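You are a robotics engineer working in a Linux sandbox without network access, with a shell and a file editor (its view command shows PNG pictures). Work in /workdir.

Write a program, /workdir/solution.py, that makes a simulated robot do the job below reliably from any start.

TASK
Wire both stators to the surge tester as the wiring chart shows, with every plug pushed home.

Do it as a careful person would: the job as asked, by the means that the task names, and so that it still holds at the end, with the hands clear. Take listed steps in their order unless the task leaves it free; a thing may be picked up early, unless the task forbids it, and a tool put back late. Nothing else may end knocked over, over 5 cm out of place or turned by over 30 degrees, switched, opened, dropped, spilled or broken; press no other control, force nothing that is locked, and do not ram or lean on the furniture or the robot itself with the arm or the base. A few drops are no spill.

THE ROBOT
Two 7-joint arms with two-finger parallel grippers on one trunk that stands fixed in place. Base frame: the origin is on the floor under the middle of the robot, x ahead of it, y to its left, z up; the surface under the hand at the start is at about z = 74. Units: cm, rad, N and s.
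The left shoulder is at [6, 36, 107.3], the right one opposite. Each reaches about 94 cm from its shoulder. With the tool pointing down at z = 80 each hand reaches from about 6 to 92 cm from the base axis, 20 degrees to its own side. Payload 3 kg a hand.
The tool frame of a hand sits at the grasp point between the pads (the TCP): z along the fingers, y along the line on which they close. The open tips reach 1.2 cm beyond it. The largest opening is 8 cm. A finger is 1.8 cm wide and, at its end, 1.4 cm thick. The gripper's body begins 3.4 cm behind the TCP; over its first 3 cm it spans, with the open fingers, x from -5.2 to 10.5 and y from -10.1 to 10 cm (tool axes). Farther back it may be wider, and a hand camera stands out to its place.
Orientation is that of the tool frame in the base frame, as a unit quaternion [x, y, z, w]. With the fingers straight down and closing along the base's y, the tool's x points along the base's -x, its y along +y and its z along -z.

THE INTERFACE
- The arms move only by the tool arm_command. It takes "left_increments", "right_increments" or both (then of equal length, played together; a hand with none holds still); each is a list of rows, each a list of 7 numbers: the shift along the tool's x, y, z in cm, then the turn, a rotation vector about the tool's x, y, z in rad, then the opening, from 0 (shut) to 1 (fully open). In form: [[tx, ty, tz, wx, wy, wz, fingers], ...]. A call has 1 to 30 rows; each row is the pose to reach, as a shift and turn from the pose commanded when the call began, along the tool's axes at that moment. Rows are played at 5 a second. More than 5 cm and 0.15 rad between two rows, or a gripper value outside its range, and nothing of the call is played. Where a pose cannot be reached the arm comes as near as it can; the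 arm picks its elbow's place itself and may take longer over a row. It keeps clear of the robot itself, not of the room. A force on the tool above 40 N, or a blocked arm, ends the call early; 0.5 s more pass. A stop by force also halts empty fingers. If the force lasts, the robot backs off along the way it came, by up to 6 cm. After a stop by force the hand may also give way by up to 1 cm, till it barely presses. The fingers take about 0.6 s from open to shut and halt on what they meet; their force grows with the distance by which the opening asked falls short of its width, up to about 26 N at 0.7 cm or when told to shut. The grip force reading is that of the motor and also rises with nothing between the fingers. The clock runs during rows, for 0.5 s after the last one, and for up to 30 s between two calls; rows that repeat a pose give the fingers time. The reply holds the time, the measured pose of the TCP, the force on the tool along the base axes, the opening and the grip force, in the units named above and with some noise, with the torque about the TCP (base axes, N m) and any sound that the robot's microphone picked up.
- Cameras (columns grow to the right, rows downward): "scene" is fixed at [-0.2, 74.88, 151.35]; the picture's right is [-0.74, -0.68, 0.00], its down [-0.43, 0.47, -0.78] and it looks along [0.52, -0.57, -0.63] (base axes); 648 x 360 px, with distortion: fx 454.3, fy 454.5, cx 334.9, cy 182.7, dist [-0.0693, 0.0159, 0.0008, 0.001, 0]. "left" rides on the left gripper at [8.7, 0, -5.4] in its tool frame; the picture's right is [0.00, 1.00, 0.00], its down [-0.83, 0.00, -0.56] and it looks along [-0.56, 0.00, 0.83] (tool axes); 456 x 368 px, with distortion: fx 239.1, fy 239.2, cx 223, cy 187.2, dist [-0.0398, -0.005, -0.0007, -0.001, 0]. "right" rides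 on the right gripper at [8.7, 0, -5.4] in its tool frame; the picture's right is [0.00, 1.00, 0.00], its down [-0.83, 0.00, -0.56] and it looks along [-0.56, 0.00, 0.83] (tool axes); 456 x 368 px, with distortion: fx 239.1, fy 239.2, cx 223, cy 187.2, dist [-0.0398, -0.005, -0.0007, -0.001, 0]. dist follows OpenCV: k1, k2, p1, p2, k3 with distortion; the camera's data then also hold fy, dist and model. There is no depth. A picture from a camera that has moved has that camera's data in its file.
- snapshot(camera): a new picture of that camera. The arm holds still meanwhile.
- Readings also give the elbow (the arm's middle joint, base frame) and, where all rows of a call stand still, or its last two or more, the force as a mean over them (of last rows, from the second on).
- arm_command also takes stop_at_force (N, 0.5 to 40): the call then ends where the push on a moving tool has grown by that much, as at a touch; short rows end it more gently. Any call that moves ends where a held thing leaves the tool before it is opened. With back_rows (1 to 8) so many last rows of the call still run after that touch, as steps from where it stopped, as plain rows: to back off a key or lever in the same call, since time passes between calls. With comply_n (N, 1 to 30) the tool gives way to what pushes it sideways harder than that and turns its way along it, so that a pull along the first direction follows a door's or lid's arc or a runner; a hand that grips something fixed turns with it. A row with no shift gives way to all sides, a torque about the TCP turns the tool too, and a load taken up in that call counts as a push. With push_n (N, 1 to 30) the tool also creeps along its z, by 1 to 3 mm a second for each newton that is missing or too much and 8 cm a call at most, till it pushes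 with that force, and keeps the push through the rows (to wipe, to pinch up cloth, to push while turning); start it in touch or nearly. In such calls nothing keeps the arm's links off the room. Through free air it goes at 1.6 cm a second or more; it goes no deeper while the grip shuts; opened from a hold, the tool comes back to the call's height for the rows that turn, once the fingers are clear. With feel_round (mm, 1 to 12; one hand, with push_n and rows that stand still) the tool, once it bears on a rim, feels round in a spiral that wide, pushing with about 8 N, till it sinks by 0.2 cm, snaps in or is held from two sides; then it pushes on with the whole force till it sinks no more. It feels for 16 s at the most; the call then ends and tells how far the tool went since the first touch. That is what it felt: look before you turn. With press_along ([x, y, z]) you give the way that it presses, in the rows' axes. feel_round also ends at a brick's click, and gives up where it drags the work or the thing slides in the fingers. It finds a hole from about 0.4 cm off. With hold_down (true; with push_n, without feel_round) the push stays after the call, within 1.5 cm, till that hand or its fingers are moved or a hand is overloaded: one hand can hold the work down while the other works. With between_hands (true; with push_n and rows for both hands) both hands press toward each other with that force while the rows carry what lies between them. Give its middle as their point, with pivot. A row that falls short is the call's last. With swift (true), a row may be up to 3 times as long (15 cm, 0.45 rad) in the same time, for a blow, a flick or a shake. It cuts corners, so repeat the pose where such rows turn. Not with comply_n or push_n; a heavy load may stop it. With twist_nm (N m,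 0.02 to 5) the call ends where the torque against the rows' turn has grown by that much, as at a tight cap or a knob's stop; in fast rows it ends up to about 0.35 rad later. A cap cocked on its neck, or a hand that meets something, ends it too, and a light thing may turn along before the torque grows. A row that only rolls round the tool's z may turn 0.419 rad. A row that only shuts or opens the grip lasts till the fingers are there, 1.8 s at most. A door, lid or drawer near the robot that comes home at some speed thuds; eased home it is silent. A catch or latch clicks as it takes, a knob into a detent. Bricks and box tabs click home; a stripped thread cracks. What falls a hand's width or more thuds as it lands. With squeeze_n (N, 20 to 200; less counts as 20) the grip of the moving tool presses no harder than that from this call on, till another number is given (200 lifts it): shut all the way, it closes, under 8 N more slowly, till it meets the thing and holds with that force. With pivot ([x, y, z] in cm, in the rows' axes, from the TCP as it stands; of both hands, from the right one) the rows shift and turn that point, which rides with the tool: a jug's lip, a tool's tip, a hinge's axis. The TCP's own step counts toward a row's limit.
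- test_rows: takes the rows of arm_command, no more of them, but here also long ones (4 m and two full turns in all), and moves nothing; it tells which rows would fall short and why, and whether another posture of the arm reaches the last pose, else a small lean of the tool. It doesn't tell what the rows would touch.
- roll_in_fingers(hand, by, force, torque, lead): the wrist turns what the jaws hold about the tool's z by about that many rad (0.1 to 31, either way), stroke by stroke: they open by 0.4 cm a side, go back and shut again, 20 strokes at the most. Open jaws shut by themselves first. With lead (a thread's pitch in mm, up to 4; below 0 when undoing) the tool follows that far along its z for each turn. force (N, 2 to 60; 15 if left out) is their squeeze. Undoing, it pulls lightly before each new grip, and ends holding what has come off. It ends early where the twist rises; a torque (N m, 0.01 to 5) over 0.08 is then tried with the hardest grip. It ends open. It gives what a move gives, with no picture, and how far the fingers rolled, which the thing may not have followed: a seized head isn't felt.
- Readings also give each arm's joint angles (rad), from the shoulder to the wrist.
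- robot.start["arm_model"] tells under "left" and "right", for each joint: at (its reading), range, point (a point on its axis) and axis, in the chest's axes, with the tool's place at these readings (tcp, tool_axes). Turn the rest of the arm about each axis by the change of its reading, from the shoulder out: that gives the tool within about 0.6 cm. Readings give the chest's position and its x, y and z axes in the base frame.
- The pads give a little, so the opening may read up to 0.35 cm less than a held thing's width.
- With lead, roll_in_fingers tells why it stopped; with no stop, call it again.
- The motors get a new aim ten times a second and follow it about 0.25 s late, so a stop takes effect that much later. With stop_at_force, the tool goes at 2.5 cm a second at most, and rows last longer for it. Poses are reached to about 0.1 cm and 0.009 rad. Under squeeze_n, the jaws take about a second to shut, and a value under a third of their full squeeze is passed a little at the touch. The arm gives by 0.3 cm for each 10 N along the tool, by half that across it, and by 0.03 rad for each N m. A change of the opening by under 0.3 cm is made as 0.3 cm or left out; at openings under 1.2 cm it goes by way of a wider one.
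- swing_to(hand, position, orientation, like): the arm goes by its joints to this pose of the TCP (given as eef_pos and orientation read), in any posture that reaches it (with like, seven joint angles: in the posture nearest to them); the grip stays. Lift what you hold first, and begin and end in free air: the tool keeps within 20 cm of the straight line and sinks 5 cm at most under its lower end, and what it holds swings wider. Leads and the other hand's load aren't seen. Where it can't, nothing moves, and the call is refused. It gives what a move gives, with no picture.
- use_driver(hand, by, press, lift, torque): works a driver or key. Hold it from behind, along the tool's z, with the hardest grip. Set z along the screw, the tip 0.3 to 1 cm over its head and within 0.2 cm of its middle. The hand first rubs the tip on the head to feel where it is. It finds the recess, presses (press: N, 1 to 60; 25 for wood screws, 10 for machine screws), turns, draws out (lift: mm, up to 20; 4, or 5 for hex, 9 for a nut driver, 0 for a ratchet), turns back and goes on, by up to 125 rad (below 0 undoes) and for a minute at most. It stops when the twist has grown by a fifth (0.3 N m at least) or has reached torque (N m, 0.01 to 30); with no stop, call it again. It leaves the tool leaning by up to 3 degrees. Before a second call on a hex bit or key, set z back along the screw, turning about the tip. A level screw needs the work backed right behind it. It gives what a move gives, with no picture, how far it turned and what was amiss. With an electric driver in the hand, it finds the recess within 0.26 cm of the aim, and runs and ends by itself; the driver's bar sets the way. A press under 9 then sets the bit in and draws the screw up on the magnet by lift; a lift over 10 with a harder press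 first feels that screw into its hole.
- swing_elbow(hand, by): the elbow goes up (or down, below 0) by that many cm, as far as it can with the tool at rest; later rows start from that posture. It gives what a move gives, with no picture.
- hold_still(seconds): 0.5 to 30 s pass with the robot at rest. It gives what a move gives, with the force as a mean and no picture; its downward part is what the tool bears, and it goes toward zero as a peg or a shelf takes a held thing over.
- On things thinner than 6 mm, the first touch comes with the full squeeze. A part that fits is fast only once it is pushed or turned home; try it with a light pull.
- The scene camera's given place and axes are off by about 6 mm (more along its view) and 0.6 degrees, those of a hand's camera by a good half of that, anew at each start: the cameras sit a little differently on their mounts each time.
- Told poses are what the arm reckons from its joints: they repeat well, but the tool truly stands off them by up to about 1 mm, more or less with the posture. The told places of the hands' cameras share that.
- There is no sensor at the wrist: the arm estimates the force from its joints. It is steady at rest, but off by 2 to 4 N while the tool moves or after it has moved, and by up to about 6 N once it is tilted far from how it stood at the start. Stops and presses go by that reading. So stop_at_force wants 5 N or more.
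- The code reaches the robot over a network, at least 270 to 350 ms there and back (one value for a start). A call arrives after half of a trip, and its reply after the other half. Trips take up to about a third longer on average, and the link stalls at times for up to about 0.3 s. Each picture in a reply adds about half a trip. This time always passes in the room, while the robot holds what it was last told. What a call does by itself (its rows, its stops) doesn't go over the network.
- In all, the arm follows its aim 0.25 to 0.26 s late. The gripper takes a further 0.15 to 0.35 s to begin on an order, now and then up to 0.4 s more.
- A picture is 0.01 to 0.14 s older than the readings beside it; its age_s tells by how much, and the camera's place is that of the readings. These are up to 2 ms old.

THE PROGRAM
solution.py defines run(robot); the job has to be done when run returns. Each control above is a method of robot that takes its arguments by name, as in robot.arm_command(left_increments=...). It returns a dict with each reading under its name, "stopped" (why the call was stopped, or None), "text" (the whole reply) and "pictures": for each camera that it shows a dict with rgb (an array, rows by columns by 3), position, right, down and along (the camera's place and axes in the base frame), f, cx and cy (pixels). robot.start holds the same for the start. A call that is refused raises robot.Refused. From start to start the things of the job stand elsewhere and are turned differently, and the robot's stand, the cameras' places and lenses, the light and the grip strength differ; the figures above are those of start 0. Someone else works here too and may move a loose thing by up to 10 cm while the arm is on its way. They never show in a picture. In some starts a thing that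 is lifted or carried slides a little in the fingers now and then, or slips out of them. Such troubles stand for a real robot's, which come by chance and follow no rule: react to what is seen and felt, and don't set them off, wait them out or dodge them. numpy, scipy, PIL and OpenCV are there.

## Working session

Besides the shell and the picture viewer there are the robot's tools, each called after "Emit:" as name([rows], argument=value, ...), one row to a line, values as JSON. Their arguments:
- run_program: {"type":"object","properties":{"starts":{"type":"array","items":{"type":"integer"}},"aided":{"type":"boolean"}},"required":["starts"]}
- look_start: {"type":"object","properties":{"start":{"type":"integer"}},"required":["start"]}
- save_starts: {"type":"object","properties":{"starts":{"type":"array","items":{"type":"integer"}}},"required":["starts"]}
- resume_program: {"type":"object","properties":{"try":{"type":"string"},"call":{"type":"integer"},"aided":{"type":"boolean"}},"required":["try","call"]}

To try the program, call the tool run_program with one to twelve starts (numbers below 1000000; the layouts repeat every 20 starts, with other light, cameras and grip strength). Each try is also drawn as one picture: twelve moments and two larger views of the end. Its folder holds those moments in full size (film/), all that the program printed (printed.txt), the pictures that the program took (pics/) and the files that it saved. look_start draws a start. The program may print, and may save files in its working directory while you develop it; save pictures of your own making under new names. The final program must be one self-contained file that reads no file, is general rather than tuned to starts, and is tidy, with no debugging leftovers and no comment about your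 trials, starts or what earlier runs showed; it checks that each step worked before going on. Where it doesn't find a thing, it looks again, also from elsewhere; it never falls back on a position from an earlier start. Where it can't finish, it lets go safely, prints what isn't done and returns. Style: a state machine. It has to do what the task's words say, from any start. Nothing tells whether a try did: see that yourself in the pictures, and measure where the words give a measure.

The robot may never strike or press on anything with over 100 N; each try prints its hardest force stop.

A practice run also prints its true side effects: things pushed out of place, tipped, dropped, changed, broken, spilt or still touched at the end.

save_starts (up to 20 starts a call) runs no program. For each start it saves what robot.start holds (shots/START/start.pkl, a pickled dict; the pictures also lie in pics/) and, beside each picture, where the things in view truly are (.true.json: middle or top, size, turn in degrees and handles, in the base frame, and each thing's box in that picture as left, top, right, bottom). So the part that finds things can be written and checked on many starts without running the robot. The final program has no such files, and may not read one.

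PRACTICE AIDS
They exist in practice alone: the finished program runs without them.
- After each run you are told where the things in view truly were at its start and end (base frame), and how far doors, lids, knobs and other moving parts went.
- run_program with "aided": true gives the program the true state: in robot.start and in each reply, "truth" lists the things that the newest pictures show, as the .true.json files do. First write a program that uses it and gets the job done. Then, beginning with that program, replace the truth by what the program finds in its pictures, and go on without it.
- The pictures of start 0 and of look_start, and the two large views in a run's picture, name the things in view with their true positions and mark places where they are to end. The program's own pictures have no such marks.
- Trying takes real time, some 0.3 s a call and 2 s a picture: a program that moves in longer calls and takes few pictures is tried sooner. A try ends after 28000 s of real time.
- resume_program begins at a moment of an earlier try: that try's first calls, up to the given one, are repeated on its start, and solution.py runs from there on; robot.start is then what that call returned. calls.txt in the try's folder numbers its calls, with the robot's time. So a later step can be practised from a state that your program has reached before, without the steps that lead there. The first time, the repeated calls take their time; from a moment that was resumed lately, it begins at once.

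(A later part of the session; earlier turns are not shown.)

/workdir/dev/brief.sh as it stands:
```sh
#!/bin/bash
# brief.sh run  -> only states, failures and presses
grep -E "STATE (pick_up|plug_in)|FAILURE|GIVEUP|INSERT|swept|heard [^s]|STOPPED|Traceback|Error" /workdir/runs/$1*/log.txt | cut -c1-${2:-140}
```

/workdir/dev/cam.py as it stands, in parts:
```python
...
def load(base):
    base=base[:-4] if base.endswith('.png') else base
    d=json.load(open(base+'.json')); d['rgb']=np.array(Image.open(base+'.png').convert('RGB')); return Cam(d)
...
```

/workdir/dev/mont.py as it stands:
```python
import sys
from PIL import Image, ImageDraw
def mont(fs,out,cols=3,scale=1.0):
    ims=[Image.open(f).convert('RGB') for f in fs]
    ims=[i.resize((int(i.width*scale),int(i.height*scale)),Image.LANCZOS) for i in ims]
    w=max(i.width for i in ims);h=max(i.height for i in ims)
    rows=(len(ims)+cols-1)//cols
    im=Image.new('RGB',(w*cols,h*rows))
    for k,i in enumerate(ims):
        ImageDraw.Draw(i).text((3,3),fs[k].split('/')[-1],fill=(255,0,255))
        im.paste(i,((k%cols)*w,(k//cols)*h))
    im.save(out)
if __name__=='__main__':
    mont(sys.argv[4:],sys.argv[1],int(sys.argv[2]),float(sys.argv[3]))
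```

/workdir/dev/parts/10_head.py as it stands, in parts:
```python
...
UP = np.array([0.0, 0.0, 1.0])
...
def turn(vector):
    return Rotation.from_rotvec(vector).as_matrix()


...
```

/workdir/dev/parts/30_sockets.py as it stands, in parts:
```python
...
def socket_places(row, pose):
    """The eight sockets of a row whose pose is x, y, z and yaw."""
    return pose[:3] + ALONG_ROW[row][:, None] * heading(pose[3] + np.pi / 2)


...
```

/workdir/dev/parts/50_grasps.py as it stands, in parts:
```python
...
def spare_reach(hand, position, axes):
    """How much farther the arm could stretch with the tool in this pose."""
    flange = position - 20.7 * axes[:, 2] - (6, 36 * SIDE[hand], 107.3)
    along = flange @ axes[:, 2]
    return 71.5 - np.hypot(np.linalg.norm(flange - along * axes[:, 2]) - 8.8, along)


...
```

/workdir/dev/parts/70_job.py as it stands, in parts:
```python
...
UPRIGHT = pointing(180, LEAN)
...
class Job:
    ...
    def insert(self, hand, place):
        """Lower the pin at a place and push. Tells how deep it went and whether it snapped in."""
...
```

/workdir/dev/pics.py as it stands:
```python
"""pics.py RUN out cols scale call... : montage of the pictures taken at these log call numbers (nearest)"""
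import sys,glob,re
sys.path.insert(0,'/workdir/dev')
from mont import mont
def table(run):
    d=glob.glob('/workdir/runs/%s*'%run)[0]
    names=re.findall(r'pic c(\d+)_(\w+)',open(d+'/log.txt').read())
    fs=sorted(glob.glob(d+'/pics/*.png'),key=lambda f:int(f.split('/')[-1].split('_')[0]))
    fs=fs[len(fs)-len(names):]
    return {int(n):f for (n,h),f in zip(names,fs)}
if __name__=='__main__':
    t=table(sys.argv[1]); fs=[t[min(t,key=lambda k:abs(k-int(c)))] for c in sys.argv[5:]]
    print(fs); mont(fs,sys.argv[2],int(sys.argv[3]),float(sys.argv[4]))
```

Emit:
run_program(starts=[0,9,5,4], aided=true)

```text
start 0: the program ran to its end; ended at 1256 s after 657 calls; force stops 0; side effects: surge plug6b is still touched; surge lead green0 is still touched; picture: runs/016_start0/film.png
truly, at the start (base frame, cm): red test lead middle [33.2, 33.9, 74.3]; red plug middle [36.8, 22.9, 74.6], turned 128.0 degrees; red plug middle [40.3, 24.7, 74.6], turned 133.0 degrees; red test lead middle [56.0, -35.0, 74.3]; red plug middle [54.0, -23.6, 74.6], turned 92.0 degrees; red plug middle [58.1, -23.6, 74.6], turned 93.0 degrees; yellow test lead middle [49.2, -39.1, 74.3]; yellow plug middle [46.7, -27.8, 74.6], turned 154.0 degrees; yellow plug middle [49.7, -27.5, 74.6], turned 97.0 degrees; yellow test lead middle [63.1, 32.5, 74.3]; yellow plug middle [61.3, 21.0, 74.6], turned 96.0 degrees; yellow plug middle [65.3, 21.1, 74.6], turned 88.0 degrees; blue test lead middle [72.8, -32.7, 74.3]; blue plug middle [68.2, -22.0, 74.6], turned 97.0 degrees; blue plug middle [72.1, -21.1, 74.6], turned 108.0 degrees; blue test lead middle [47.6, 33.0, 74.3]
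truly, at the end (base frame, cm): red test lead middle [51.6, 5.5, 82.4]; red plug middle [59.1, 9.5, 80.1], turned -87.0 degrees; red plug middle [51.1, -3.5, 81.1], turned 85.0 degrees; red test lead middle [57.3, 9.1, 82.6]; red plug middle [59.1, 13.3, 80.1], turned 92.0 degrees; red plug middle [51.0, 12.8, 81.1], turned -94.0 degrees; yellow test lead middle [49.2, -39.1, 74.3]; yellow plug middle [46.7, -27.8, 74.6], turned 154.0 degrees; yellow plug middle [49.7, -27.5, 74.6], turned 97.0 degrees; yellow test lead middle [53.2, 11.1, 81.7]; yellow plug middle [51.1, 9.0, 81.1], turned -94.0 degrees; yellow plug middle [59.0, 5.7, 80.1], turned 93.0 degrees; blue test lead middle [50.7, -5.9, 82.2]; blue plug middle [51.2, -11.2, 81.1], turned -87.0 degrees; blue plug middle [59.0, -5.7, 80.1], turned 88.0 degrees; blue test lead middle [58.4, 6.4, 82.8]
Not done: a plug would not go in
filled 11 real 3199

start 9: the program ran to its end; ended at 1541 s after 780 calls; force stops 0; side effects: none; picture: runs/016_start9/film.png
truly, at the start (base frame, cm): red test lead middle [56.1, 32.8, 74.3]; red plug middle [54.3, 21.3, 74.6], turned 93.0 degrees; red plug middle [58.3, 21.4, 74.6], turned 95.0 degrees; red test lead middle [69.2, -42.1, 74.6]; red plug middle [67.4, -30.3, 74.6], turned -117.0 degrees; red plug middle [72.6, -31.0, 74.6], turned -100.0 degrees; yellow test lead middle [64.5, -42.1, 74.3]; yellow plug middle [60.6, -31.2, 74.6], turned 108.0 degrees; yellow plug middle [64.5, -30.5, 74.6], turned 94.0 degrees; yellow test lead middle [81.3, 28.3, 74.3]; yellow plug middle [76.6, 17.7, 74.6], turned 81.0 degrees; yellow plug middle [80.5, 16.7, 74.6], turned 73.0 degrees; blue test lead middle [71.8, -40.1, 74.6]; blue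 plug middle [78.0, -30.6, 74.6], turned -39.0 degrees; blue plug middle [79.9, -31.9, 74.6], turned -27.0 degrees; blue test lead middle [62.3, 30.9, 74.3]
truly, at the end (base frame, cm): red test lead middle [67.9, 4.8, 81.7]; red plug middle [65.3, 8.9, 81.1], turned -89.0 degrees; red plug middle [72.9, 8.6, 80.1], turned 93.0 degrees; red test lead middle [71.9, -3.8, 83.1]; red plug middle [73.0, 4.8, 80.1], turned 91.0 degrees; red plug middle [65.3, -7.5, 81.1], turned -90.0 degrees; yellow test lead middle [72.1, -10.6, 82.6]; yellow plug middle [73.3, -2.8, 80.1], turned 90.0 degrees; yellow plug middle [65.3, -11.3, 81.1], turned -90.0 degrees; yellow test lead middle [67.3, 6.6, 81.3]; yellow plug middle [65.3, 5.1, 81.1], turned -93.0 degrees; yellow plug middle [73.2, 1.0, 80.1], turned 95.0 degrees; blue test lead middle [70.3, -16.8, 82.6]; blue plug middle [73.6, -10.4, 80.1], turned 0.0 degrees; blue plug middle [65.4, -15.1, 81.1], turned 0.0 degrees; blue test lead middle [65.3, -4.0, 81.8]
filled 16 real 3632

start 5: the program ran to its end; ended at 1340 s after 695 calls; force stops 0; side effects: surge plug3b is still touched; picture: runs/016_start5/film.png
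truly, at the start (base frame, cm): red test lead middle [48.9, 32.6, 74.3]; red plug middle [44.0, 22.1, 74.6], turned 76.0 degrees; red plug middle [47.9, 21.1, 74.6], turned 79.0 degrees; red test lead middle [68.0, -39.1, 74.3]; red plug middle [64.0, -28.3, 74.6], turned 103.0 degrees; red plug middle [68.0, -27.6, 74.6], turned 103.0 degrees; yellow test lead middle [59.7, -32.8, 74.3]; yellow plug middle [55.9, -21.8, 74.6], turned 105.0 degrees; yellow plug middle [59.8, -21.2, 74.6], turned 95.0 degrees; yellow test lead middle [73.5, 33.3, 74.4]; yellow plug middle [75.5, 21.9, 74.6], turned -161.0 degrees; yellow plug middle [79.4, 23.3, 74.6], turned -161.0 degrees; blue test lead middle [77.9, -38.3, 74.3]; blue plug middle [73.0, -27.8, 74.6], turned 98.0 degrees; blue plug middle [76.9, -26.8, 74.6], turned 110.0 degrees; blue test lead middle [63.6, 32.0, 74.3]
truly, at the end (base frame, cm): red test lead middle [60.4, 5.8, 82.9]; red plug middle [68.8, 9.0, 80.1], turned -91.0 degrees; red plug middle [60.4, -2.5, 81.1], turned 92.0 degrees; red test lead middle [66.4, 18.3, 83.8]; red plug middle [60.4, 13.9, 81.1], turned 96.0 degrees; red plug middle [69.0, 12.8, 80.1], turned -88.0 degrees; yellow test lead middle [59.7, 4.0, 82.5]; yellow plug middle [68.6, 5.2, 80.1], turned -90.0 degrees; yellow plug middle [60.4, 10.1, 81.1], turned 78.0 degrees; yellow test lead middle [60.2, 1.9, 121.6]; yellow plug middle [59.4, 1.5, 103.5], turned 84.0 degrees; yellow plug middle [58.2, -2.0, 129.6], turned 90.0 degrees; blue test lead middle [59.7, -0.3, 82.4]; blue plug middle [68.3, -2.3, 80.1], turned -90.0 degrees; blue plug middle [60.4, 6.3, 81.1], turned 91.0 degrees; blue test lead middle [60.4, -3.2, 84.1]
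Not done: the cord was bent
filled 12 real 3110

start 4: the program ran to its end; ended at 1399 s after 677 calls; force stops 0; side effects: none; picture: runs/016_start4/film.png
truly, at the start (base frame, cm): red test lead middle [46.1, 33.2, 74.3]; red plug middle [41.1, 22.7, 74.6], turned 76.0 degrees; red plug middle [45.0, 21.7, 74.6], turned 78.0 degrees; red test lead middle [60.1, -38.8, 74.4]; red plug middle [58.8, -27.7, 74.6], turned 49.0 degrees; red plug middle [60.8, -27.1, 74.6], turned 20.0 degrees; yellow test lead middle [54.0, -33.8, 74.3]; yellow plug middle [51.7, -22.4, 74.6], turned 99.0 degrees; yellow plug middle [55.7, -22.3, 74.6], turned 87.0 degrees; yellow test lead middle [69.3, 40.0, 74.3]; yellow plug middle [66.6, 28.7, 74.6], turned 88.0 degrees; yellow plug middle [70.6, 28.4, 74.6], turned 83.0 degrees; blue test lead middle [64.9, -40.0, 74.4]; blue plug middle [67.2, -28.6, 74.6], turned 23.0 degrees; blue plug middle [70.4, -30.1, 74.6], turned 114.0 degrees; blue test lead middle [53.8, 35.7, 74.3]
truly, at the end (base frame, cm): red test lead middle [59.6, 9.1, 81.8]; red plug middle [55.4, 13.5, 81.1], turned -89.0 degrees; red plug middle [64.1, 13.3, 80.1], turned 96.0 degrees; red test lead middle [61.5, 1.3, 83.0]; red plug middle [55.3, -2.9, 81.1], turned 179.0 degrees; red plug middle [64.1, 9.5, 80.1], turned -179.0 degrees; yellow test lead middle [56.0, 4.0, 82.0]; yellow plug middle [64.0, 5.7, 80.1], turned -89.0 degrees; yellow plug middle [55.4, 9.7, 81.1], turned 88.0 degrees; yellow test lead middle [56.3, 1.6, 82.8]; yellow plug middle [64.1, 1.9, 80.1], turned -91.0 degrees; yellow plug middle [55.3, -6.7, 81.1], turned 89.0 degrees; blue test lead middle [56.8, -10.5, 83.3]; blue plug middle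 [55.3, -10.5, 81.1], turned -90.0 degrees; blue plug middle [64.0, -5.7, 80.1], turned 90.0 degrees; blue test lead middle [62.3, 5.3, 82.8]
filled 16 real 3235
```

```bash
cd /workdir; for s in 9 4; do dev/brief.sh 016_start$s 150 | grep -v "STATE plug_in" | sed 's/ miss \[0. 0. 0.\]//; s/ back 0.3//; s/ z \[.*//' ; done
```

```text
33 68 STATE pick_up (0, 0, 'red') left cost 0.0 [54.4  21.97 75.4 ]
53 106    FAILURE the hanging plug could not be gripped
94 184    INSERT (0, 0, 'red') depth 1.79 True F [2.6 4.  9.5] ([72.9, 8.4, 80.1], 1)
109 216    INSERT (0, 0, 'red') depth 1.79 True F [ 2.2 -2.5  4.7] ([65.4, 8.9, 81.1], 1)
114 226 STATE pick_up (2, 1, 'yellow') left cost 0.2 [76.86 18.41 75.56]
134 265    FAILURE the hanging plug could not be gripped
174 342    INSERT (2, 1, 'yellow') depth 1.80 True F [1.2 1.7 8.6] ([73.3, 0.8, 80.1], 0)
188 373    INSERT (2, 1, 'yellow') depth 1.83 True F [-1.3 -0.7  5.6] ([65.4, 5.1, 81.1], 2)
193 383 STATE pick_up (4, 2, 'blue') left cost 0.0 [61.53 19.95 75.4 ]
250 494    INSERT (4, 2, 'blue') depth 1.99 True F [1.6 2.7 6.3] None
264 525    INSERT (4, 2, 'blue') depth 1.82 True F [ 2.3 -1.9  3.9] None
269 535 STATE pick_up (6, 3, 'green') left cost 0.0 [72.79 17.98 75.4 ]
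328 648    INSERT (6, 3, 'green') depth 1.80 True F [1.3 1.6 6.2] None
341 678    swept 2
347 692    INSERT (6, 3, 'green') depth 1.81 True F [ 2.  -1.7  7.9] None
352 702 STATE pick_up (7, 7, 'green') right cost 0.0 [ 53.52 -32.92  75.4 ]
408 810    INSERT (7, 7, 'green') depth 1.46 True F [ 8.9 -6.4  8.4] None
409 812    heard pop
424 835    swept 2.5
428 843    INSERT (7, 7, 'green') depth 0.03 False F [-2.  -1.6  5.1] None
441 862    swept 2.5
448 875    INSERT (7, 7, 'green') depth 1.81 True F [ 3.6 -6.9  9.7] None
463 908    swept 2
469 921    INSERT (7, 7, 'green') depth 1.80 True F [3.7 0.  4.7] None
474 931 STATE pick_up (1, 4, 'red') right cost 0.0 [ 72.61 -31.66  75.4 ]
523 1029    INSERT (1, 4, 'red') depth 1.83 True F [ 0.1 -0.4  7.5] ([73.1, 4.7, 80.1], 1)
536 1058    swept 2
542 1071    INSERT (1, 4, 'red') depth 1.79 True F [1.8 2.  6. ] ([65.3, -7.5, 81.1], 0)
547 1082 STATE pick_up (3, 5, 'yellow') right cost 0.0 [ 60.74 -31.85  75.4 ]
601 1189    swept 2
607 1203    INSERT (3, 5, 'yellow') depth 2.21 True F [ 2.3 -3.4  8.3] ([73.3, -2.8, 80.1], 0)
622 1236    swept 2
630 1252    INSERT (3, 5, 'yellow') depth 1.84 True F [0.8 0.8 3.6] ([65.4, -11.3, 81.1], 1)
635 1262 STATE pick_up (5, 6, 'blue') right back 4.5 cost 1.8 [ 75.6  -34.86  75.2 ]
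685 1362    swept 2
689 1370    INSERT (5, 6, 'blue') depth 0.04 False F [-1.8 -0.4  3.4] ([73.8, -10.5, 81.8], 1)
700 1388    INSERT (5, 6, 'blue') depth -0.00 False F [-2.4 -1.1  5.1] ([73.8, -10.6, 81.9], 0)
711 1407    INSERT (5, 6, 'blue') miss [-0.22  0.    0.  ] depth 0.15 False F [-3.  -1.   5.7] ([73.8, -10.6, 81.9], 3)
722 1426    INSERT (5, 6, 'blue') miss [0.22 0.   0.  ] depth 0.02 False F [-2.9 -1.2  4.6] ([74.1, -10.7, 81.9], 3)
734 1446    INSERT (5, 6, 'blue') miss [0.  0.2 0. ] depth 0.03 False F [-2.6 -1.4  5. ] ([73.8, -10.4, 81.9], 1)
745 1464    INSERT (5, 6, 'blue') miss [ 0.  -0.2  0. ] depth 0.05 False F [-1.9 -2.8  5. ] ([73.8, -10.9, 81.9], 1)
759 1493    INSERT (5, 6, 'blue') miss [-0.42  0.    0.  ] depth 1.96 True F [ 2.1 -0.7 10. ] ([73.6, -10.4, 80.1], 1)
772 1522    swept 2
778 1535    INSERT (5, 6, 'blue') depth 1.86 True F [0.5 0.8 6.1] ([65.4, -15.1, 81.1], 1)
33 70 STATE pick_up (0, 0, 'red') left cost 0.0 [41.46 23.29 75.4 ]
88 181    INSERT (0, 0, 'red') depth 1.87 True F [2.6 2.6 8.8] ([64.1, 13.3, 80.1], 1)
102 213    INSERT (0, 0, 'red') depth 1.98 True F [ 2.3 -1.   3.3] ([55.5, 13.5, 81.1], 1)
107 223 STATE pick_up (2, 1, 'yellow') right cost 0.2 [ 51.66 -23.22  75.56]
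168 342    INSERT (2, 1, 'yellow') depth 1.98 True F [1.2 4.1 7.4] ([64.1, 5.7, 80.1], 1)
183 374    INSERT (2, 1, 'yellow') depth 1.80 True F [ 2.9 -2.8 -2.5] ([55.4, 9.7, 81.1], 0)
188 384 STATE pick_up (3, 5, 'yellow') left cost 2.4 [66.65 29.17 75.59]
218 439    FAILURE the hanging plug could not be gripped
264 528    INSERT (3, 5, 'yellow') depth 1.83 True F [ 2.3 -1.3  6.1] ([64.0, 1.9, 80.1], 1)
279 563    INSERT (3, 5, 'yellow') depth 1.95 True F [0.5 2.4 1.7] ([55.3, -6.7, 81.1], 1)
284 574 STATE pick_up (4, 2, 'blue') left cost 0.0 [51.7  25.03 75.4 ]
323 647    FAILURE the hanging plug could not be gripped
349 698    INSERT (4, 2, 'blue') depth 1.99 True F [0.9 1.8 7.7] None
362 729    swept 2
368 743    INSERT (4, 2, 'blue') depth 1.99 True F [ 0.9 -3.6  1.9] None
373 752 STATE pick_up (6, 3, 'green') right cost 0.0 [ 46.6  -29.19  75.4 ]
422 853    INSERT (6, 3, 'green') depth 1.80 True F [1.8 2.5 6. ] None
437 887    swept 2
444 906    INSERT (6, 3, 'green') depth 1.85 True F [ 1.7 -2.6 -0.5] None
449 916 STATE pick_up (7, 7, 'green') left cost 0.2 [61.45 22.33 75.56]
505 1028    INSERT (7, 7, 'green') depth 1.80 True F [ 2.4 -2.8  6.3] None
519 1058    INSERT (7, 7, 'green') depth 1.81 True F [ 3.   1.5 -0.7] None
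524 1068 STATE pick_up (1, 4, 'red') right back 5.5 cost 1.9 [ 61.14 -32.97  75.2 ]
572 1170    STOPPED stopped in row 24 (left hand): the force on the tool changed by as much as was asked; the  9
573 1171    swept 2
579 1185    INSERT (1, 4, 'red') depth 1.96 True F [ 1.  -0.9  6.1] ([64.1, 9.5, 80.1], 0)
592 1216    swept 2
600 1232    INSERT (1, 4, 'red') depth 1.83 True F [0.1 2.8 3.8] ([55.4, -2.9, 81.1], 1)
605 1243 STATE pick_up (5, 6, 'blue') right back 0.9 cost 0.8 [ 65.53 -29.4   75.4 ]
654 1346    INSERT (5, 6, 'blue') depth 1.84 True F [ 4.1 -3.3  5. ] ([64.0, -5.7, 80.1], 1)
669 1380    swept 2
675 1393    INSERT (5, 6, 'blue') depth 1.82 True F [2.9 2.5 1. ] ([55.3, -10.5, 81.1], 1)
```

```bash
cd /workdir; for s in 0 5; do dev/brief.sh 016_start$s 150 | grep -v "STATE plug_in" | sed 's/ miss \[0. 0. 0.\]//; s/ back 0.3//; s/ z \[.*//' ; done
```

```text
33 66 STATE pick_up (0, 0, 'red') right cost 0.0 [ 58.11 -24.27  75.4 ]
66 119    FAILURE the hanging plug could not be gripped
106 192    INSERT (0, 0, 'red') depth 1.95 True F [ 0.6 -1.4  3.3] ([59.1, 13.3, 80.1], 1)
120 224    swept 2
127 241    INSERT (0, 0, 'red') depth 1.97 True F [4.4 5.9 5.1] ([51.0, 12.8, 81.1], 0)
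132 251 STATE pick_up (1, 4, 'red') left cost 0.0 [40.1  25.36 75.4 ]
179 345    swept 2
185 357    INSERT (1, 4, 'red') depth 1.84 True F [-0.5 -2.3  0.1] ([59.0, 9.5, 80.1], 0)
199 386    INSERT (1, 4, 'red') depth 1.84 True F [4.6 3.2 0.7] ([51.2, -3.6, 81.1], 1)
204 396 STATE pick_up (2, 1, 'yellow') left cost 1.2 [61.36 21.9  75.56]
266 510    INSERT (2, 1, 'yellow') depth 1.88 True F [3.2 2.8 6. ] ([59.1, 5.7, 80.1], 1)
279 540    swept 2
287 556    INSERT (2, 1, 'yellow') depth 1.84 True F [ 1.4 -2.1  0. ] ([51.0, 9.0, 81.1], 1)
292 565 STATE pick_up (4, 2, 'blue') left cost 0.0 [45.95 22.17 75.4 ]
353 677    INSERT (4, 2, 'blue') depth 1.85 True F [1.6 1.3 6.5] ([59.1, -1.9, 80.1], 1)
366 706    swept 2
372 718    INSERT (4, 2, 'blue') depth 1.80 True F [ 2.1 -1.5  1.5] None
377 728 STATE pick_up (5, 6, 'blue') right cost 0.2 [ 68.35 -22.81  75.56]
433 835    INSERT (5, 6, 'blue') depth 1.82 True F [-0.4 -1.1  6. ] ([59.1, -5.7, 80.1], 1)
447 864    INSERT (5, 6, 'blue') depth 1.82 True F [4.5 4.  1.4] ([51.2, -11.2, 81.1], 1)
452 874 STATE pick_up (6, 3, 'green') left cost 0.2 [57.56 22.67 75.56]
501 971    INSERT (6, 3, 'green') depth 1.92 True F [2.  2.1 1.6] None
516 1004    swept 2
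523 1021    INSERT (6, 3, 'green') depth 1.15 False F [-3.  -0.8  2.3] None
537 1049    swept 2.5
543 1064    INSERT (6, 3, 'green') depth 0.94 False F [-3.1 -0.7  0.8] None
554 1082    STOPPED stopped in row 13 (left hand): the force on the tool changed by as much as was asked; the  9
555 1084    swept 3.5
561 1100    INSERT (6, 3, 'green') depth 0.87 False F [-1.3  0.3  0.3] None
571 1116    STOPPED stopped in row 9 (left hand): the force on the tool changed by as much as was asked; the c 9
572 1117    swept 4.5
577 1126    INSERT (6, 3, 'green') depth 0.20 False F [-3.5  0.9  4.1] None
591 1149    STOPPED stopped in row 9 (left hand): the force on the tool changed by as much as was asked; the c 9
592 1150    swept 4.5
597 1159    INSERT (6, 3, 'green') depth 0.12 False F [-1.8 -0.4  3.4] None
611 1182    STOPPED stopped in row 8 (left hand): the force on the tool changed by as much as was asked; the c 9
612 1183    swept 4.5
618 1194    INSERT (6, 3, 'green') miss [-0.22  0.    0.  ] depth 0.36 False F [-1.3 -0.7  1.9] None
632 1216    STOPPED stopped in row 8 (left hand): the force on the tool changed by as much as was asked; the c 9
633 1217    swept 4.5
638 1226    INSERT (6, 3, 'green') miss [0.22 0.   0.  ] depth 0.13 False F [-3.1  0.4  3. ] None
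649 1243    STOPPED stopped in row 6 (left hand): the force on the tool changed by as much as was asked; the c 9
650 1245    swept 4.5
655 1253    INSERT (6, 3, 'green') miss [0.  0.2 0. ] depth -0.25 False F [-1.1  0.6  2.3] None
657 1256 GIVEUP a plug would not go in
33 69 STATE pick_up (0, 0, 'red') right cost 0.0 [ 68.15 -28.17  75.4 ]
79 162    INSERT (0, 0, 'red') depth 1.94 True F [1.6 1.1 8.5] ([69.0, 12.8, 80.1], 0)
93 192    INSERT (0, 0, 'red') depth 1.81 True F [ 3.  -0.9  2.2] ([60.4, 13.9, 81.1], 1)
98 201 STATE pick_up (1, 4, 'red') left cost 0.0 [44.36 22.82 75.4 ]
153 307    INSERT (1, 4, 'red') depth 1.78 True F [ 6.2 -1.1  5.9] ([68.8, 9.1, 80.1], 0)
167 337    INSERT (1, 4, 'red') depth 1.89 True F [0.7 2.7 1.4] ([60.4, -2.5, 81.1], 1)
172 347 STATE pick_up (2, 1, 'yellow') right cost 0.2 [ 56.04 -22.62  75.56]
205 401    FAILURE the hanging plug could not be gripped
240 458    FAILURE the hanging plug could not be gripped
267 509    INSERT (2, 1, 'yellow') depth 1.96 True F [-0.7  1.1  8.9] ([68.7, 5.2, 80.1], 1)
280 539    swept 2
288 560    INSERT (2, 1, 'yellow') depth 1.57 False F [ 4.3 -2.4  3.5] ([60.5, 10.1, 81.7], 3)
300 587    swept 2.5
307 604    INSERT (2, 1, 'yellow') depth 2.02 True F [ 4.3 -2.   3.6] ([60.4, 10.1, 81.1], 1)
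312 614 STATE pick_up (4, 2, 'blue') right cost 0.0 [ 73.24 -28.46  75.4 ]
363 714    INSERT (4, 2, 'blue') depth 1.94 True F [1.  2.  8.1] ([68.4, -2.4, 80.1], 1)
377 746    INSERT (4, 2, 'blue') depth 1.31 False F [ 2.2 -1.1  4.7] ([60.5, 6.3, 81.7], 3)
389 772    swept 2.5
396 790    INSERT (4, 2, 'blue') depth 1.94 True F [ 3.9 -2.4  4. ] ([60.4, 6.3, 81.1], 1)
401 800 STATE pick_up (5, 6, 'blue') left cost 0.2 [56.98 23.57 75.56]
450 898    INSERT (5, 6, 'blue') depth 1.86 True F [ 4.7 -2.9  6.8] None
464 928    INSERT (5, 6, 'blue') depth 1.84 True F [2.  1.2 4.7] None
469 938 STATE pick_up (6, 3, 'green') right cost 0.0 [ 48.04 -23.03  75.4 ]
522 1039    INSERT (6, 3, 'green') depth 1.80 True F [1.3 0.3 6.9] None
536 1070    swept 2
543 1088    INSERT (6, 3, 'green') depth 1.99 True F [ 2.9 -3.4  4.3] None
548 1098 STATE pick_up (3, 5, 'yellow') left cost 0.2 [75.28 22.67 75.56]
567 1140    heard thud
606 1204    FAILURE the cord was bent
617 1221    FAILURE the cord was bent
628 1237    FAILURE the cord was bent
639 1254    FAILURE the cord was bent
650 1271    FAILURE the cord was bent
661 1287    FAILURE the hanging plug could not be gripped
673 1307    FAILURE the cord was bent
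684 1323    FAILURE the cord was bent
695 1340 GIVEUP the cord was bent
```

```bash
cd /workdir; f() { awk -v a=$2 -v b=$3 '$1>=a && $1<=b' runs/$1/log.txt | grep -v "pic \|heard snap" | cut -c1-${4:-185}; echo; }; f 016_start4 91 102; f 016_start4 158 168;  f 016_start9 596 607; f 016_start9 676 700
```

```text
92 191    socket ('fixture', 0) [0.03 0.02 0.  ]
92 191    cords 302 nearest 1.77
94 197    feel left [-0.  -0.  -2.6] True at [56.66 13.3  84.34] F [-0.9  0.8  2.7] tip [ 1.43 -0.04 -0.16] ([56.9, 13.5, 82.9], 3)
95 197    held left [-0.21 -0.07  1.18] ax[-0.41  0.    0.91] s0.79 w 1.13 pinned ('centre', array([56.96, 13.38, 82.78]), 'tilt 1', ([56.9, 13.5, 82.9], 3))
96 199    touched [-0.21 -0.07  1.18] ax[-0.41  0.    0.91] s0.79
98 204    feel left [-0.  -0.  -1.9] False at [55.26 13.32 83.26] F [-0.3  3.6  3.7] tip [ 0.05  0.01 -1.23] ([55.5, 13.5, 81.8], 2)
99 206    press 12  tip [ 0.04  0.01 -1.28] F [-2.4  3.8 12.6] ([55.5, 13.5, 81.8], 2)
100 209    press 23  tip [ 0.02 -0.02 -1.97] F [-0.5  1.9 19.6] ([55.5, 13.5, 81.1], 1)
101 211    press 23  tip [ 0.02 -0.02 -1.98] F [-0.8  2.5 21.9] ([55.5, 13.5, 81.1], 1)
102 213    INSERT (0, 0, 'red') miss [0. 0. 0.] depth 1.98 True F [ 2.3 -1.   3.3] ([55.5, 13.5, 81.1], 1)

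159 322    feel right [-0.  -0.  -2.6] True at [65.27  5.67 83.62] F [0.2 0.5 0.2] tip [1.32 0.01 0.05] ([65.3, 5.7, 81.9], 2)
160 322    held right [-0.58 -0.04  1.24] ax[-0.42 -0.    0.91] s0.59 w 1.13 pinned ('centre', array([65.3 ,  5.7 , 81.85]), 'tilt 1', ([65.3, 5.7, 81.9], 2))
161 324    touched [-0.58 -0.04  1.24] ax[-0.42 -0.    0.91] s0.59
163 330    feel right [-0.  -0.  -1.9] True at [64.16  5.64 82.77] F [-0.9  2.4 -3.6] tip [ 0.08  0.02 -0.96] ([64.2, 5.7, 81.0], 3)
164 332    press 12  tip [ 0.1   0.05 -1.2 ] F [-4.  -0.4 10.9] ([64.2, 5.7, 80.8], 3)
165 334    press 23  tip [ 0.04  0.07 -1.52] F [-2.4  1.4 18.2] ([64.1, 5.7, 80.5], 2)
166 338    press 23 rock tip [ 0.02  0.11 -1.98] F [-5.2 -1.7 22.8] ([64.1, 5.7, 80.1], 1)
167 341    press 23  tip [ 0.02  0.1  -1.98] F [-3.2  0.3 22.2] ([64.1, 5.7, 80.1], 1)
168 342    INSERT (2, 1, 'yellow') miss [0. 0. 0.] depth 1.98 True F [1.2 4.1 7.4] ([64.1, 5.7, 80.1], 1)

601 1189    swept 2
603 1194    feel left [-0.  -0.  -1.9] True at [72.58 -2.84 82.71] F [-2.6 -0.9  2.9] tip [-0.06 -0.02 -0.89] ([73.2, -2.8, 81.4], 2)
604 1196    press 12  tip [-0.06 -0.04 -1.58] F [-2.6  0.3  8.7] ([73.3, -2.8, 80.7], 1)
605 1199    press 23  tip [-0.   -0.07 -2.2 ] F [-2.6  0.2 23. ] ([73.3, -2.8, 80.1], 0)
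606 1202    press 23  tip [-0.   -0.07 -2.21] F [-2.6 -0.1 21.8] ([73.3, -2.8, 80.1], 0)
607 1203    INSERT (3, 5, 'yellow') miss [0. 0. 0.] depth 2.21 True F [ 2.3 -3.4  8.3] ([73.3, -2.8, 80.1], 0)

677 1346    feel left [-0.  -0.  -2.6] True at [72.2  -9.83 83.11] F [-2.2 -1.3  1.5] tip [-1.17  0.79 -0.03] ([72.7, -9.8, 81.9], 2)
678 1346    held left [0.14 0.06 0.96] ax[-0.41 -0.01  0.91] s0.82 w 1.12 pinned ('centre', array([72.7 , -9.91, 81.88]), 'tilt 1', ([72.7, -9.8, 81.9], 2))
679 1348    touched [0.14 0.06 0.96] ax[-0.41 -0.01  0.91] s0.82
685 1362    swept 2
687 1367    feel left [-0.  -0.  -1.9] True at [ 73.32 -10.56  83.06] F [-1.7 -0.5  1.1] tip [ 0.    0.02 -0.04] ([73.8, -10.5, 81.9], 1)
688 1369    press 12  tip [ 0.03  0.01 -0.04] F [-4.1  0.6 12. ] ([73.8, -10.5, 81.9], 1)
689 1370    INSERT (5, 6, 'blue') miss [0. 0. 0.] depth 0.04 False F [-1.8 -0.4  3.4] ([73.8, -10.5, 81.8], 1)
692 1373    socket ('tester', 5) [0. 0. 0.]
692 1373    cords 362 nearest 2.00
694 1379    feel left [-0.  -0.  -2.6] True at [ 74.67 -10.69  83.1 ] F [-1.7  0.5  3.1] tip [ 1.36 -0.12 -0.  ] ([75.2, -10.7, 81.9], 1)
695 1379    held left [0.14 0.02 0.96] ax[-0.42 -0.    0.91] s0.56 w 1.12 pinned ('centre', array([ 75.18, -10.72,  81.88]), 'tilt 1', ([75.2, -10.7, 81.9], 1))
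696 1381    touched [0.14 0.02 0.96] ax[-0.42 -0.    0.91] s0.56
698 1385    feel left [-0.  -0.  -1.9] True at [ 73.26 -10.65  83.1 ] F [-3.5  0.4  3.3] tip [-0.04 -0.04  0.01] ([73.8, -10.6, 81.9], 0)
699 1387    press 12  tip [-0.02 -0.06  0.  ] F [-4.8  0.9 11.3] ([73.8, -10.6, 81.9], 1)
700 1388    INSERT (5, 6, 'blue') miss [0. 0. 0.] depth -0.00 False F [-2.4 -1.1  5.1] ([73.8, -10.6, 81.9], 0)
```

```bash
cd /workdir; python3 dev/pics.py 016_start0 /tmp/m.png 4 1.0 506 511 527 532 547 551 566 642;  awk '$1>=504 && $1<=543' runs/016_start0/log.txt | grep -v "pic \|heard snap" | cut -c1-170
```

```text
['/workdir/runs/016_start0/pics/560_left.png', '/workdir/runs/016_start0/pics/563_left.png', '/workdir/runs/016_start0/pics/582_left.png', '/workdir/runs/016_start0/pics/585_left.png', '/workdir/runs/016_start0/pics/602_left.png', '/workdir/runs/016_start0/pics/605_left.png', '/workdir/runs/016_start0/pics/624_left.png', '/workdir/runs/016_start0/pics/700_left.png']
505 980    socket ('fixture', 3) [ 0.   -0.01  0.  ]
505 980    cords 376 nearest 1.20
507 987    feel left [-0.  -0.  -2.6] True at [52.13  1.44 82.87] F [ 0.4 -0.3  3.3] tip [ 1.58  0.02 -1.11] None
508 987    held left None w 1.13 pinned None
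509 988    touched [ 0.62  0.   -0.06] ax[-0.5  -0.01  0.87] s0.00
516 1004    swept 2
519 1010    feel left [-0.  -0.  -1.9] True at [50.57  1.5  82.1 ] F [-2.  -1.1  0.9] tip [-0.01  0.06 -0.77] None
520 1013    press 12  tip [ 0.01 -0.01 -0.81] F [-3.7  0.9 11.8] None
521 1015    press 23  tip [-0.15 -0.11 -1.12] F [-5.3  2.3 24.1] None
522 1019    press 23 rock tip [-0.14 -0.09 -1.15] F [-4.1  0.1 22.1] None
523 1021    INSERT (6, 3, 'green') miss [0. 0. 0.] depth 1.15 False F [-3.  -0.8  2.3] None
526 1024    socket ('fixture', 3) [-0.01 -0.05  0.  ]
526 1024    cords 606 nearest 1.17
528 1030    feel left [-0.  -0.  -2.6] True at [51.04  2.55 82.46] F [-2.4 -1.6  1. ] tip [ 0.47  1.14 -0.41] None
529 1030    held left None w 1.13 pinned None
530 1032    touched [ 0.83  0.01 -0.42] ax[-0.5  -0.01  0.87] s0.00
537 1049    swept 2.5
539 1054    feel left [-0.  -0.  -1.9] True at [50.61  1.41 81.75] F [-2.2 -0.4  0.5] tip [ 0.05  0.01 -0.71] None
540 1056    press 12  tip [ 0.08 -0.02 -0.75] F [-2.8  1.4 11.2] None
541 1058    press 23  tip [-0.03 -0.02 -0.94] F [-2.5  0.7 22.1] None
542 1062    press 23 rock tip [-0.02 -0.03 -0.94] F [-2.6  0.6 22.5] None
543 1064    INSERT (6, 3, 'green') miss [0. 0. 0.] depth 0.94 False F [-3.1 -0.7  0.8] None
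```

View /tmp/m.png

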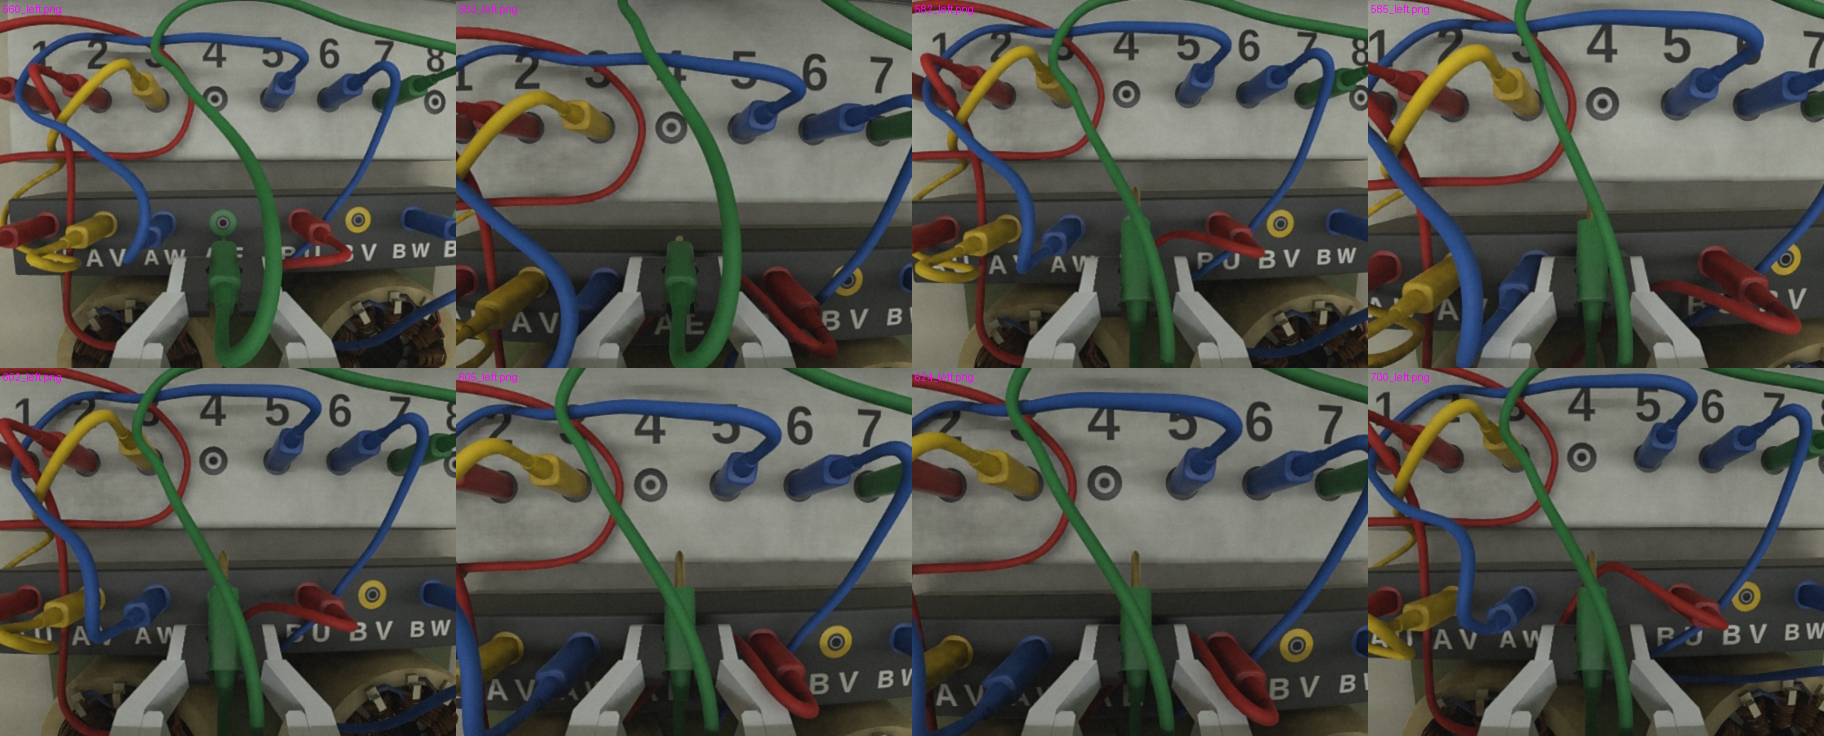

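```bash
cd /workdir; awk '$1>=548 && $1<=630' runs/016_start5/log.txt | grep -v "pic \|hanging" | cut -c1-170; python3 dev/pics.py 016_start5 /tmp/a.png 4 1.0 563 566 592 602 ; python3 dev/pics.py 016_start9 /tmp/b.png 4 1.0 675 692 395 412; python3 -c "
from PIL import Image
ims=[Image.open('/tmp/%s.png'%c) for c in 'ab']
o=Image.new('RGB',(ims[0].width,sum(i.height for i in ims)))
for k,i in enumerate(ims): o.paste(i,(0,k*i.height))
o.save('/tmp/m.png')"; awk '$1>=394 && $1<=428' runs/016_start9/log.txt | grep -v "pic \|heard snap" | cut -c1-150
```

```text
548 1098    unbroken left yellow 0.05
548 1098    unbroken left green 0.0
548 1098 STATE pick_up (3, 5, 'yellow') left back 0.3 cost 0.2 [75.28 22.67 75.56] z [ 0.08 -0.19 -0.98]
553 1109    grip left 0 -> 1.1 40.5 [75.19 22.74 75.54] F [ 0.4 -1.   0.3]
553 1109 STATE hang_up (3, 5, 'yellow')
561 1125    located [ 55.05  -0.34 107.68] ax[-0.06 -0.08 -1.  ] s0.85 ('centre', array([ 55.03,  -0.38, 107.28]), 'tilt 6', ([55.0, -0.4, 107.2], 6))
565 1132    grip right 0 -> 1.13 40.1 [ 56.87  -0.46 108.64] F [-2.3 -1.6 -1.7]
566 1132    held right [-0.39  0.01  1.15] ax[-0.4  -0.    0.92] s0.63 w 1.13  ('centre', array([ 56.97,  -0.4 , 107.03]), 'tilt 1', ([56.9, -0.4, 107.0], 3))
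566 1132 STATE take_stock (3, 5, 'yellow')
566 1132 STATE hand_over (3, 5, 'yellow')
567 1140    heard thud
569 1145    grip left 7 -> 6.95 0.0 [ 52.97   3.91 104.58] F [1.6 2.7 1.3]
601 1193    located [ 58.88   1.1  104.22] ax[-0.24 -0.56 -0.79] s0.91 ('centre', array([ 58.78,   0.88, 103.91]), 'tilt 38', ([58.8, 0.9, 104.1], 38))
604 1199    grip left 0 -> 1.08 39.5 [ 58.23   3.06 104.69] F [ 1.8  0.9 -1.3]
606 1204    grip left 7 -> 7.02 0.2 [ 57.9    3.04 104.07] F [2.3 3.  2.2]
606 1204    FAILURE the cord was bent
612 1210    located [ 59.38   1.11 103.95] ax[-0.22 -0.52 -0.83] s0.93 ('centre', array([ 59.29,   0.9 , 103.62]), 'tilt 34', ([59.3, 0.9, 103.8], 34))
615 1216    grip left 0 -> 1.15 39.6 [ 58.94   3.1  104.35] F [ 1.2 -1.7  1. ]
617 1221    grip left 7 -> 6.97 0.1 [ 58.6    2.95 103.89] F [1.1 2.7 2.2]
617 1221    FAILURE the cord was bent
623 1227    located [ 59.31   1.05 103.74] ax[-0.22 -0.49 -0.85] s0.87 ('centre', array([ 59.22,   0.86, 103.4 ]), 'tilt 32', ([59.2, 0.9, 103.6], 32))
626 1233    grip left 0 -> 1.13 39.1 [ 58.95   3.12 104.12] F [ 3.4  1.4 -0.3]
628 1237    grip left 7 -> 6.99 0.2 [ 58.56   3.21 103.73] F [2.  1.8 1.2]
628 1237    FAILURE the cord was bent
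['/workdir/runs/016_start5/pics/619_right.png', '/workdir/runs/016_start5/pics/622_right.png', '/workdir/runs/016_start5/pics/648_left.png', '/workdir/runs/016_start5/pics/658_left.png']
['/workdir/runs/016_start9/pics/735_left.png', '/workdir/runs/016_start9/pics/752_left.png', '/workdir/runs/016_start9/pics/445_left.png', '/workdir/runs/016_start9/pics/462_left.png']
395 786    socket ('tester', 7) [ 0.01 -0.01  0.  ]
395 786    cords 111 nearest 1.90
396 788    SHORT left [-1.36  0.08  0.66] 0 deg goal [ 75.08 -18.21  84.48] [0.532, 1.429, 0.668, 0.506, -1.044, 1.033, -2.15] t: 788.0 left_eef_pos: 
397 793    feel left [-0.  -0.  -2.6] True at [ 73.68 -18.12  82.89] F [ 2.2 -2.6  0.8] tip [ 0.03  0.08 -0.37] None
398 793    held left [0.18 0.03 0.79] ax[-0.58 -0.    0.82] s0.53 w 1.12 pinned ('centre', array([ 74.1 , -18.18,  81.86]), 'tilt 10', None)
399 794    touched [0.22 0.01 0.78] ax[-0.42 -0.02  0.91] s0.00
403 802    feel left [-0.  -0.  -1.9] True at [ 73.64 -18.13  82.65] F [ 1.2 -0.5  1.3] tip [-0.01  0.08 -0.24] None
404 803    press 12  tip [-0.06  0.1  -0.78] F [ 0.8 -1.6  4.9] None
405 805    press 23  tip [-0.05  0.09 -0.78] F [-1.6  0.5 12.2] None
406 808    press 23 rock tip [-0.02  0.05 -1.47] F [ 6.  -4.1 15.3] None
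407 808    press 23  tip [-0.02  0.06 -1.46] F [ 4.8 -4.1 17.8] None
408 810    INSERT (7, 7, 'green') miss [0. 0. 0.] depth 1.46 True F [ 8.9 -6.4  8.4] None
409 812    heard pop
411 814    socket ('tester', 7) [-0.22  0.17  0.  ]
411 814    cords 195 nearest 1.30
412 816    SHORT left [-1.07 -0.09  0.54] 0 deg goal [ 74.85 -18.03  84.09] [0.764, 1.412, -0.173, 0.459, -0.131, 0.949, -2.309] t: 815.9 left_eef_pos
413 820    feel left [-0.  -0.  -2.6] True at [ 73.71 -18.12  83.22] F [-2.2 -0.3  0.7] tip [ 0.27 -0.11  0.33] None
416 825    feel left [-0.  -0.  -2.6] True at [ 73.9  -16.8   83.41] F [-2.3 -1.3  0.7] tip [0.45 1.24 0.52] None
417 825    held left [-0.01  0.02  1.06] ax[-0.49  0.01  0.87] s0.58 w 1.12 pinned ('centre', array([ 74.3 , -16.84,  82.05]), 'tilt 5', None)
418 827    touched [0.08 0.01 1.07] ax[-0.42 -0.02  0.91] s0.00
423 834    SHORT left [ 0.47 -0.31  0.04] 0 deg goal [ 73.43 -17.62  83.36] [0.778, 1.429, -0.232, 0.468, -0.065, 0.922, -2.328] t: 833.8 left_eef_pos
424 835    swept 2.5
426 839    feel left [-0.  -0.  -1.9] True at [ 73.46 -18.02  83.2 ] F [-2.9 -0.1  0.2] tip [ 0.    0.02 -0.02] None
427 841    press 12  tip [ 0.06 -0.02 -0.03] F [-5.3  1.8 11.9] None
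428 843    INSERT (7, 7, 'green') miss [0. 0. 0.] depth 0.03 False F [-2.  -1.6  5.1] None
```

View /tmp/m.png

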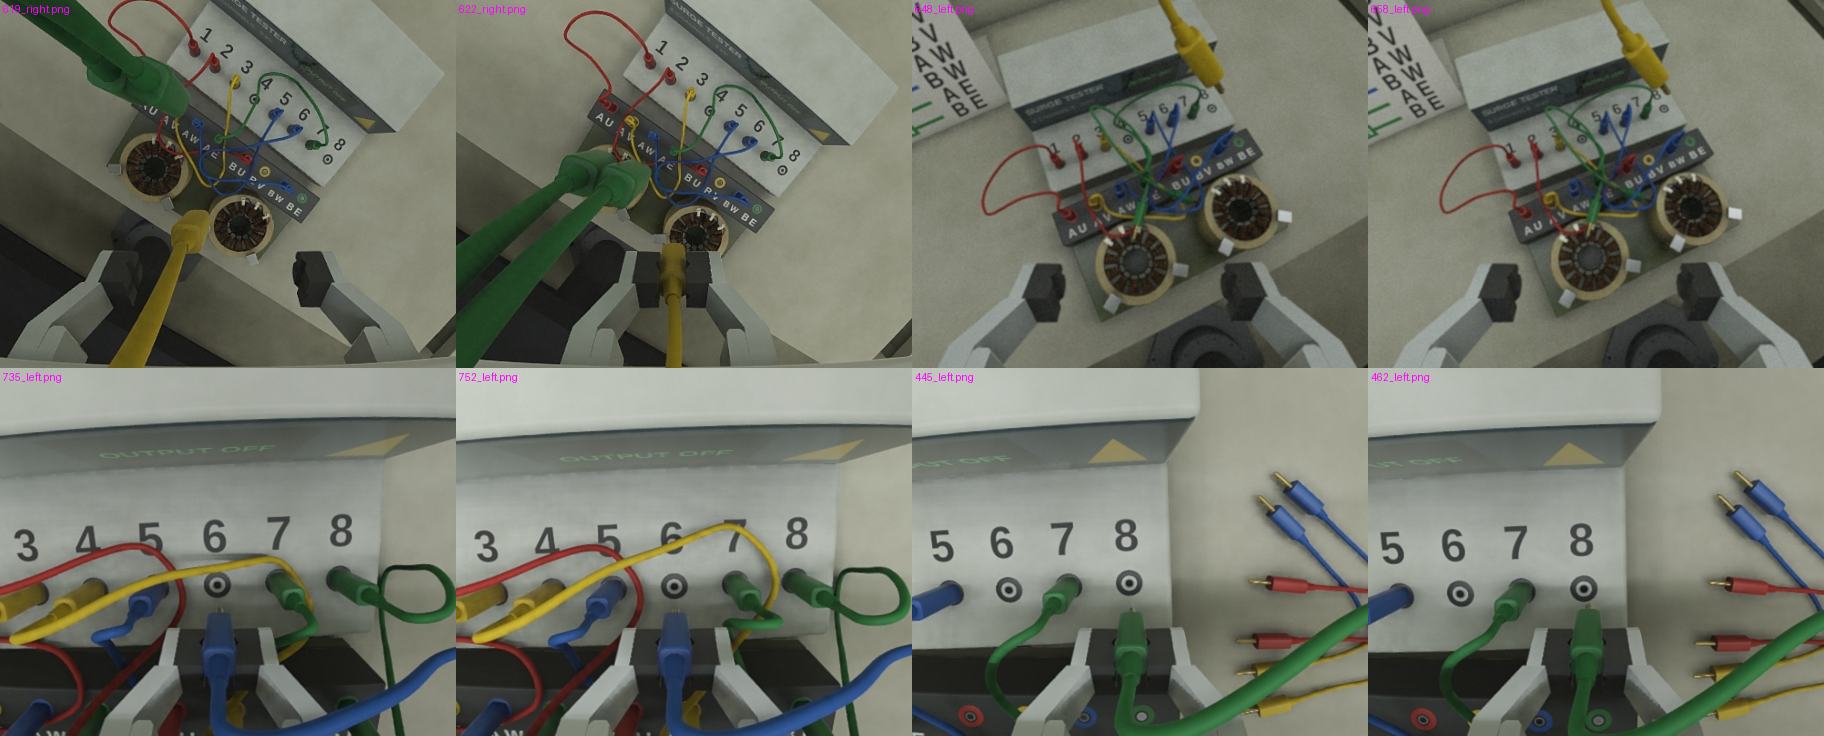

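```bash
cd /workdir; cat > /tmp/t5.py <<'E'
import sys; sys.path.insert(0,'dev')
from lib import *
import pickle
R=pickle.load(open('dev/rows20.pkl','rb'))
print('check', spare_reach('left',np.array([73.72,-18.13,85.1]),UPRIGHT), spare_reach('left',np.array([73.64,-18.13,82.65]),UPRIGHT),spare_reach('left',np.array([73.3,-10.6,83]),UPRIGHT))
for s in range(20):
    r=R[s]; out=''
    for row in ('tester','fixture'):
        P=socket_places(row,np.array(r[row]))
        def sp(h,p,yaw): 
            ax=turn(np.radians(yaw)*UP)@UPRIGHT; return spare_reach(h,p+[0,0,2.7],ax)
        out+=' %s(%.0f,%.0f,%+.0f°) L'%(row[0],*r[row][:2],np.degrees(r[row][3]))+' '.join('%5.1f'%sp('left',p,0) for p in P[4:])+' y30:%5.1f'%sp('left',P[7],-30)+' R%5.1f'%sp('right',P[0],0)
    print('%2d'%s,out)
E
python3 /tmp/t5.py
```

```text
check -0.2578255024287728 -0.45271429678838615 4.635718182618007Traceback (most recent call last):
  File "/tmp/t5.py", line 9, in <module>
    P=socket_places(row,np.array(r[row]))
                                 ~^^^^^
TypeError: tuple indices must be integers or slices, not str
```

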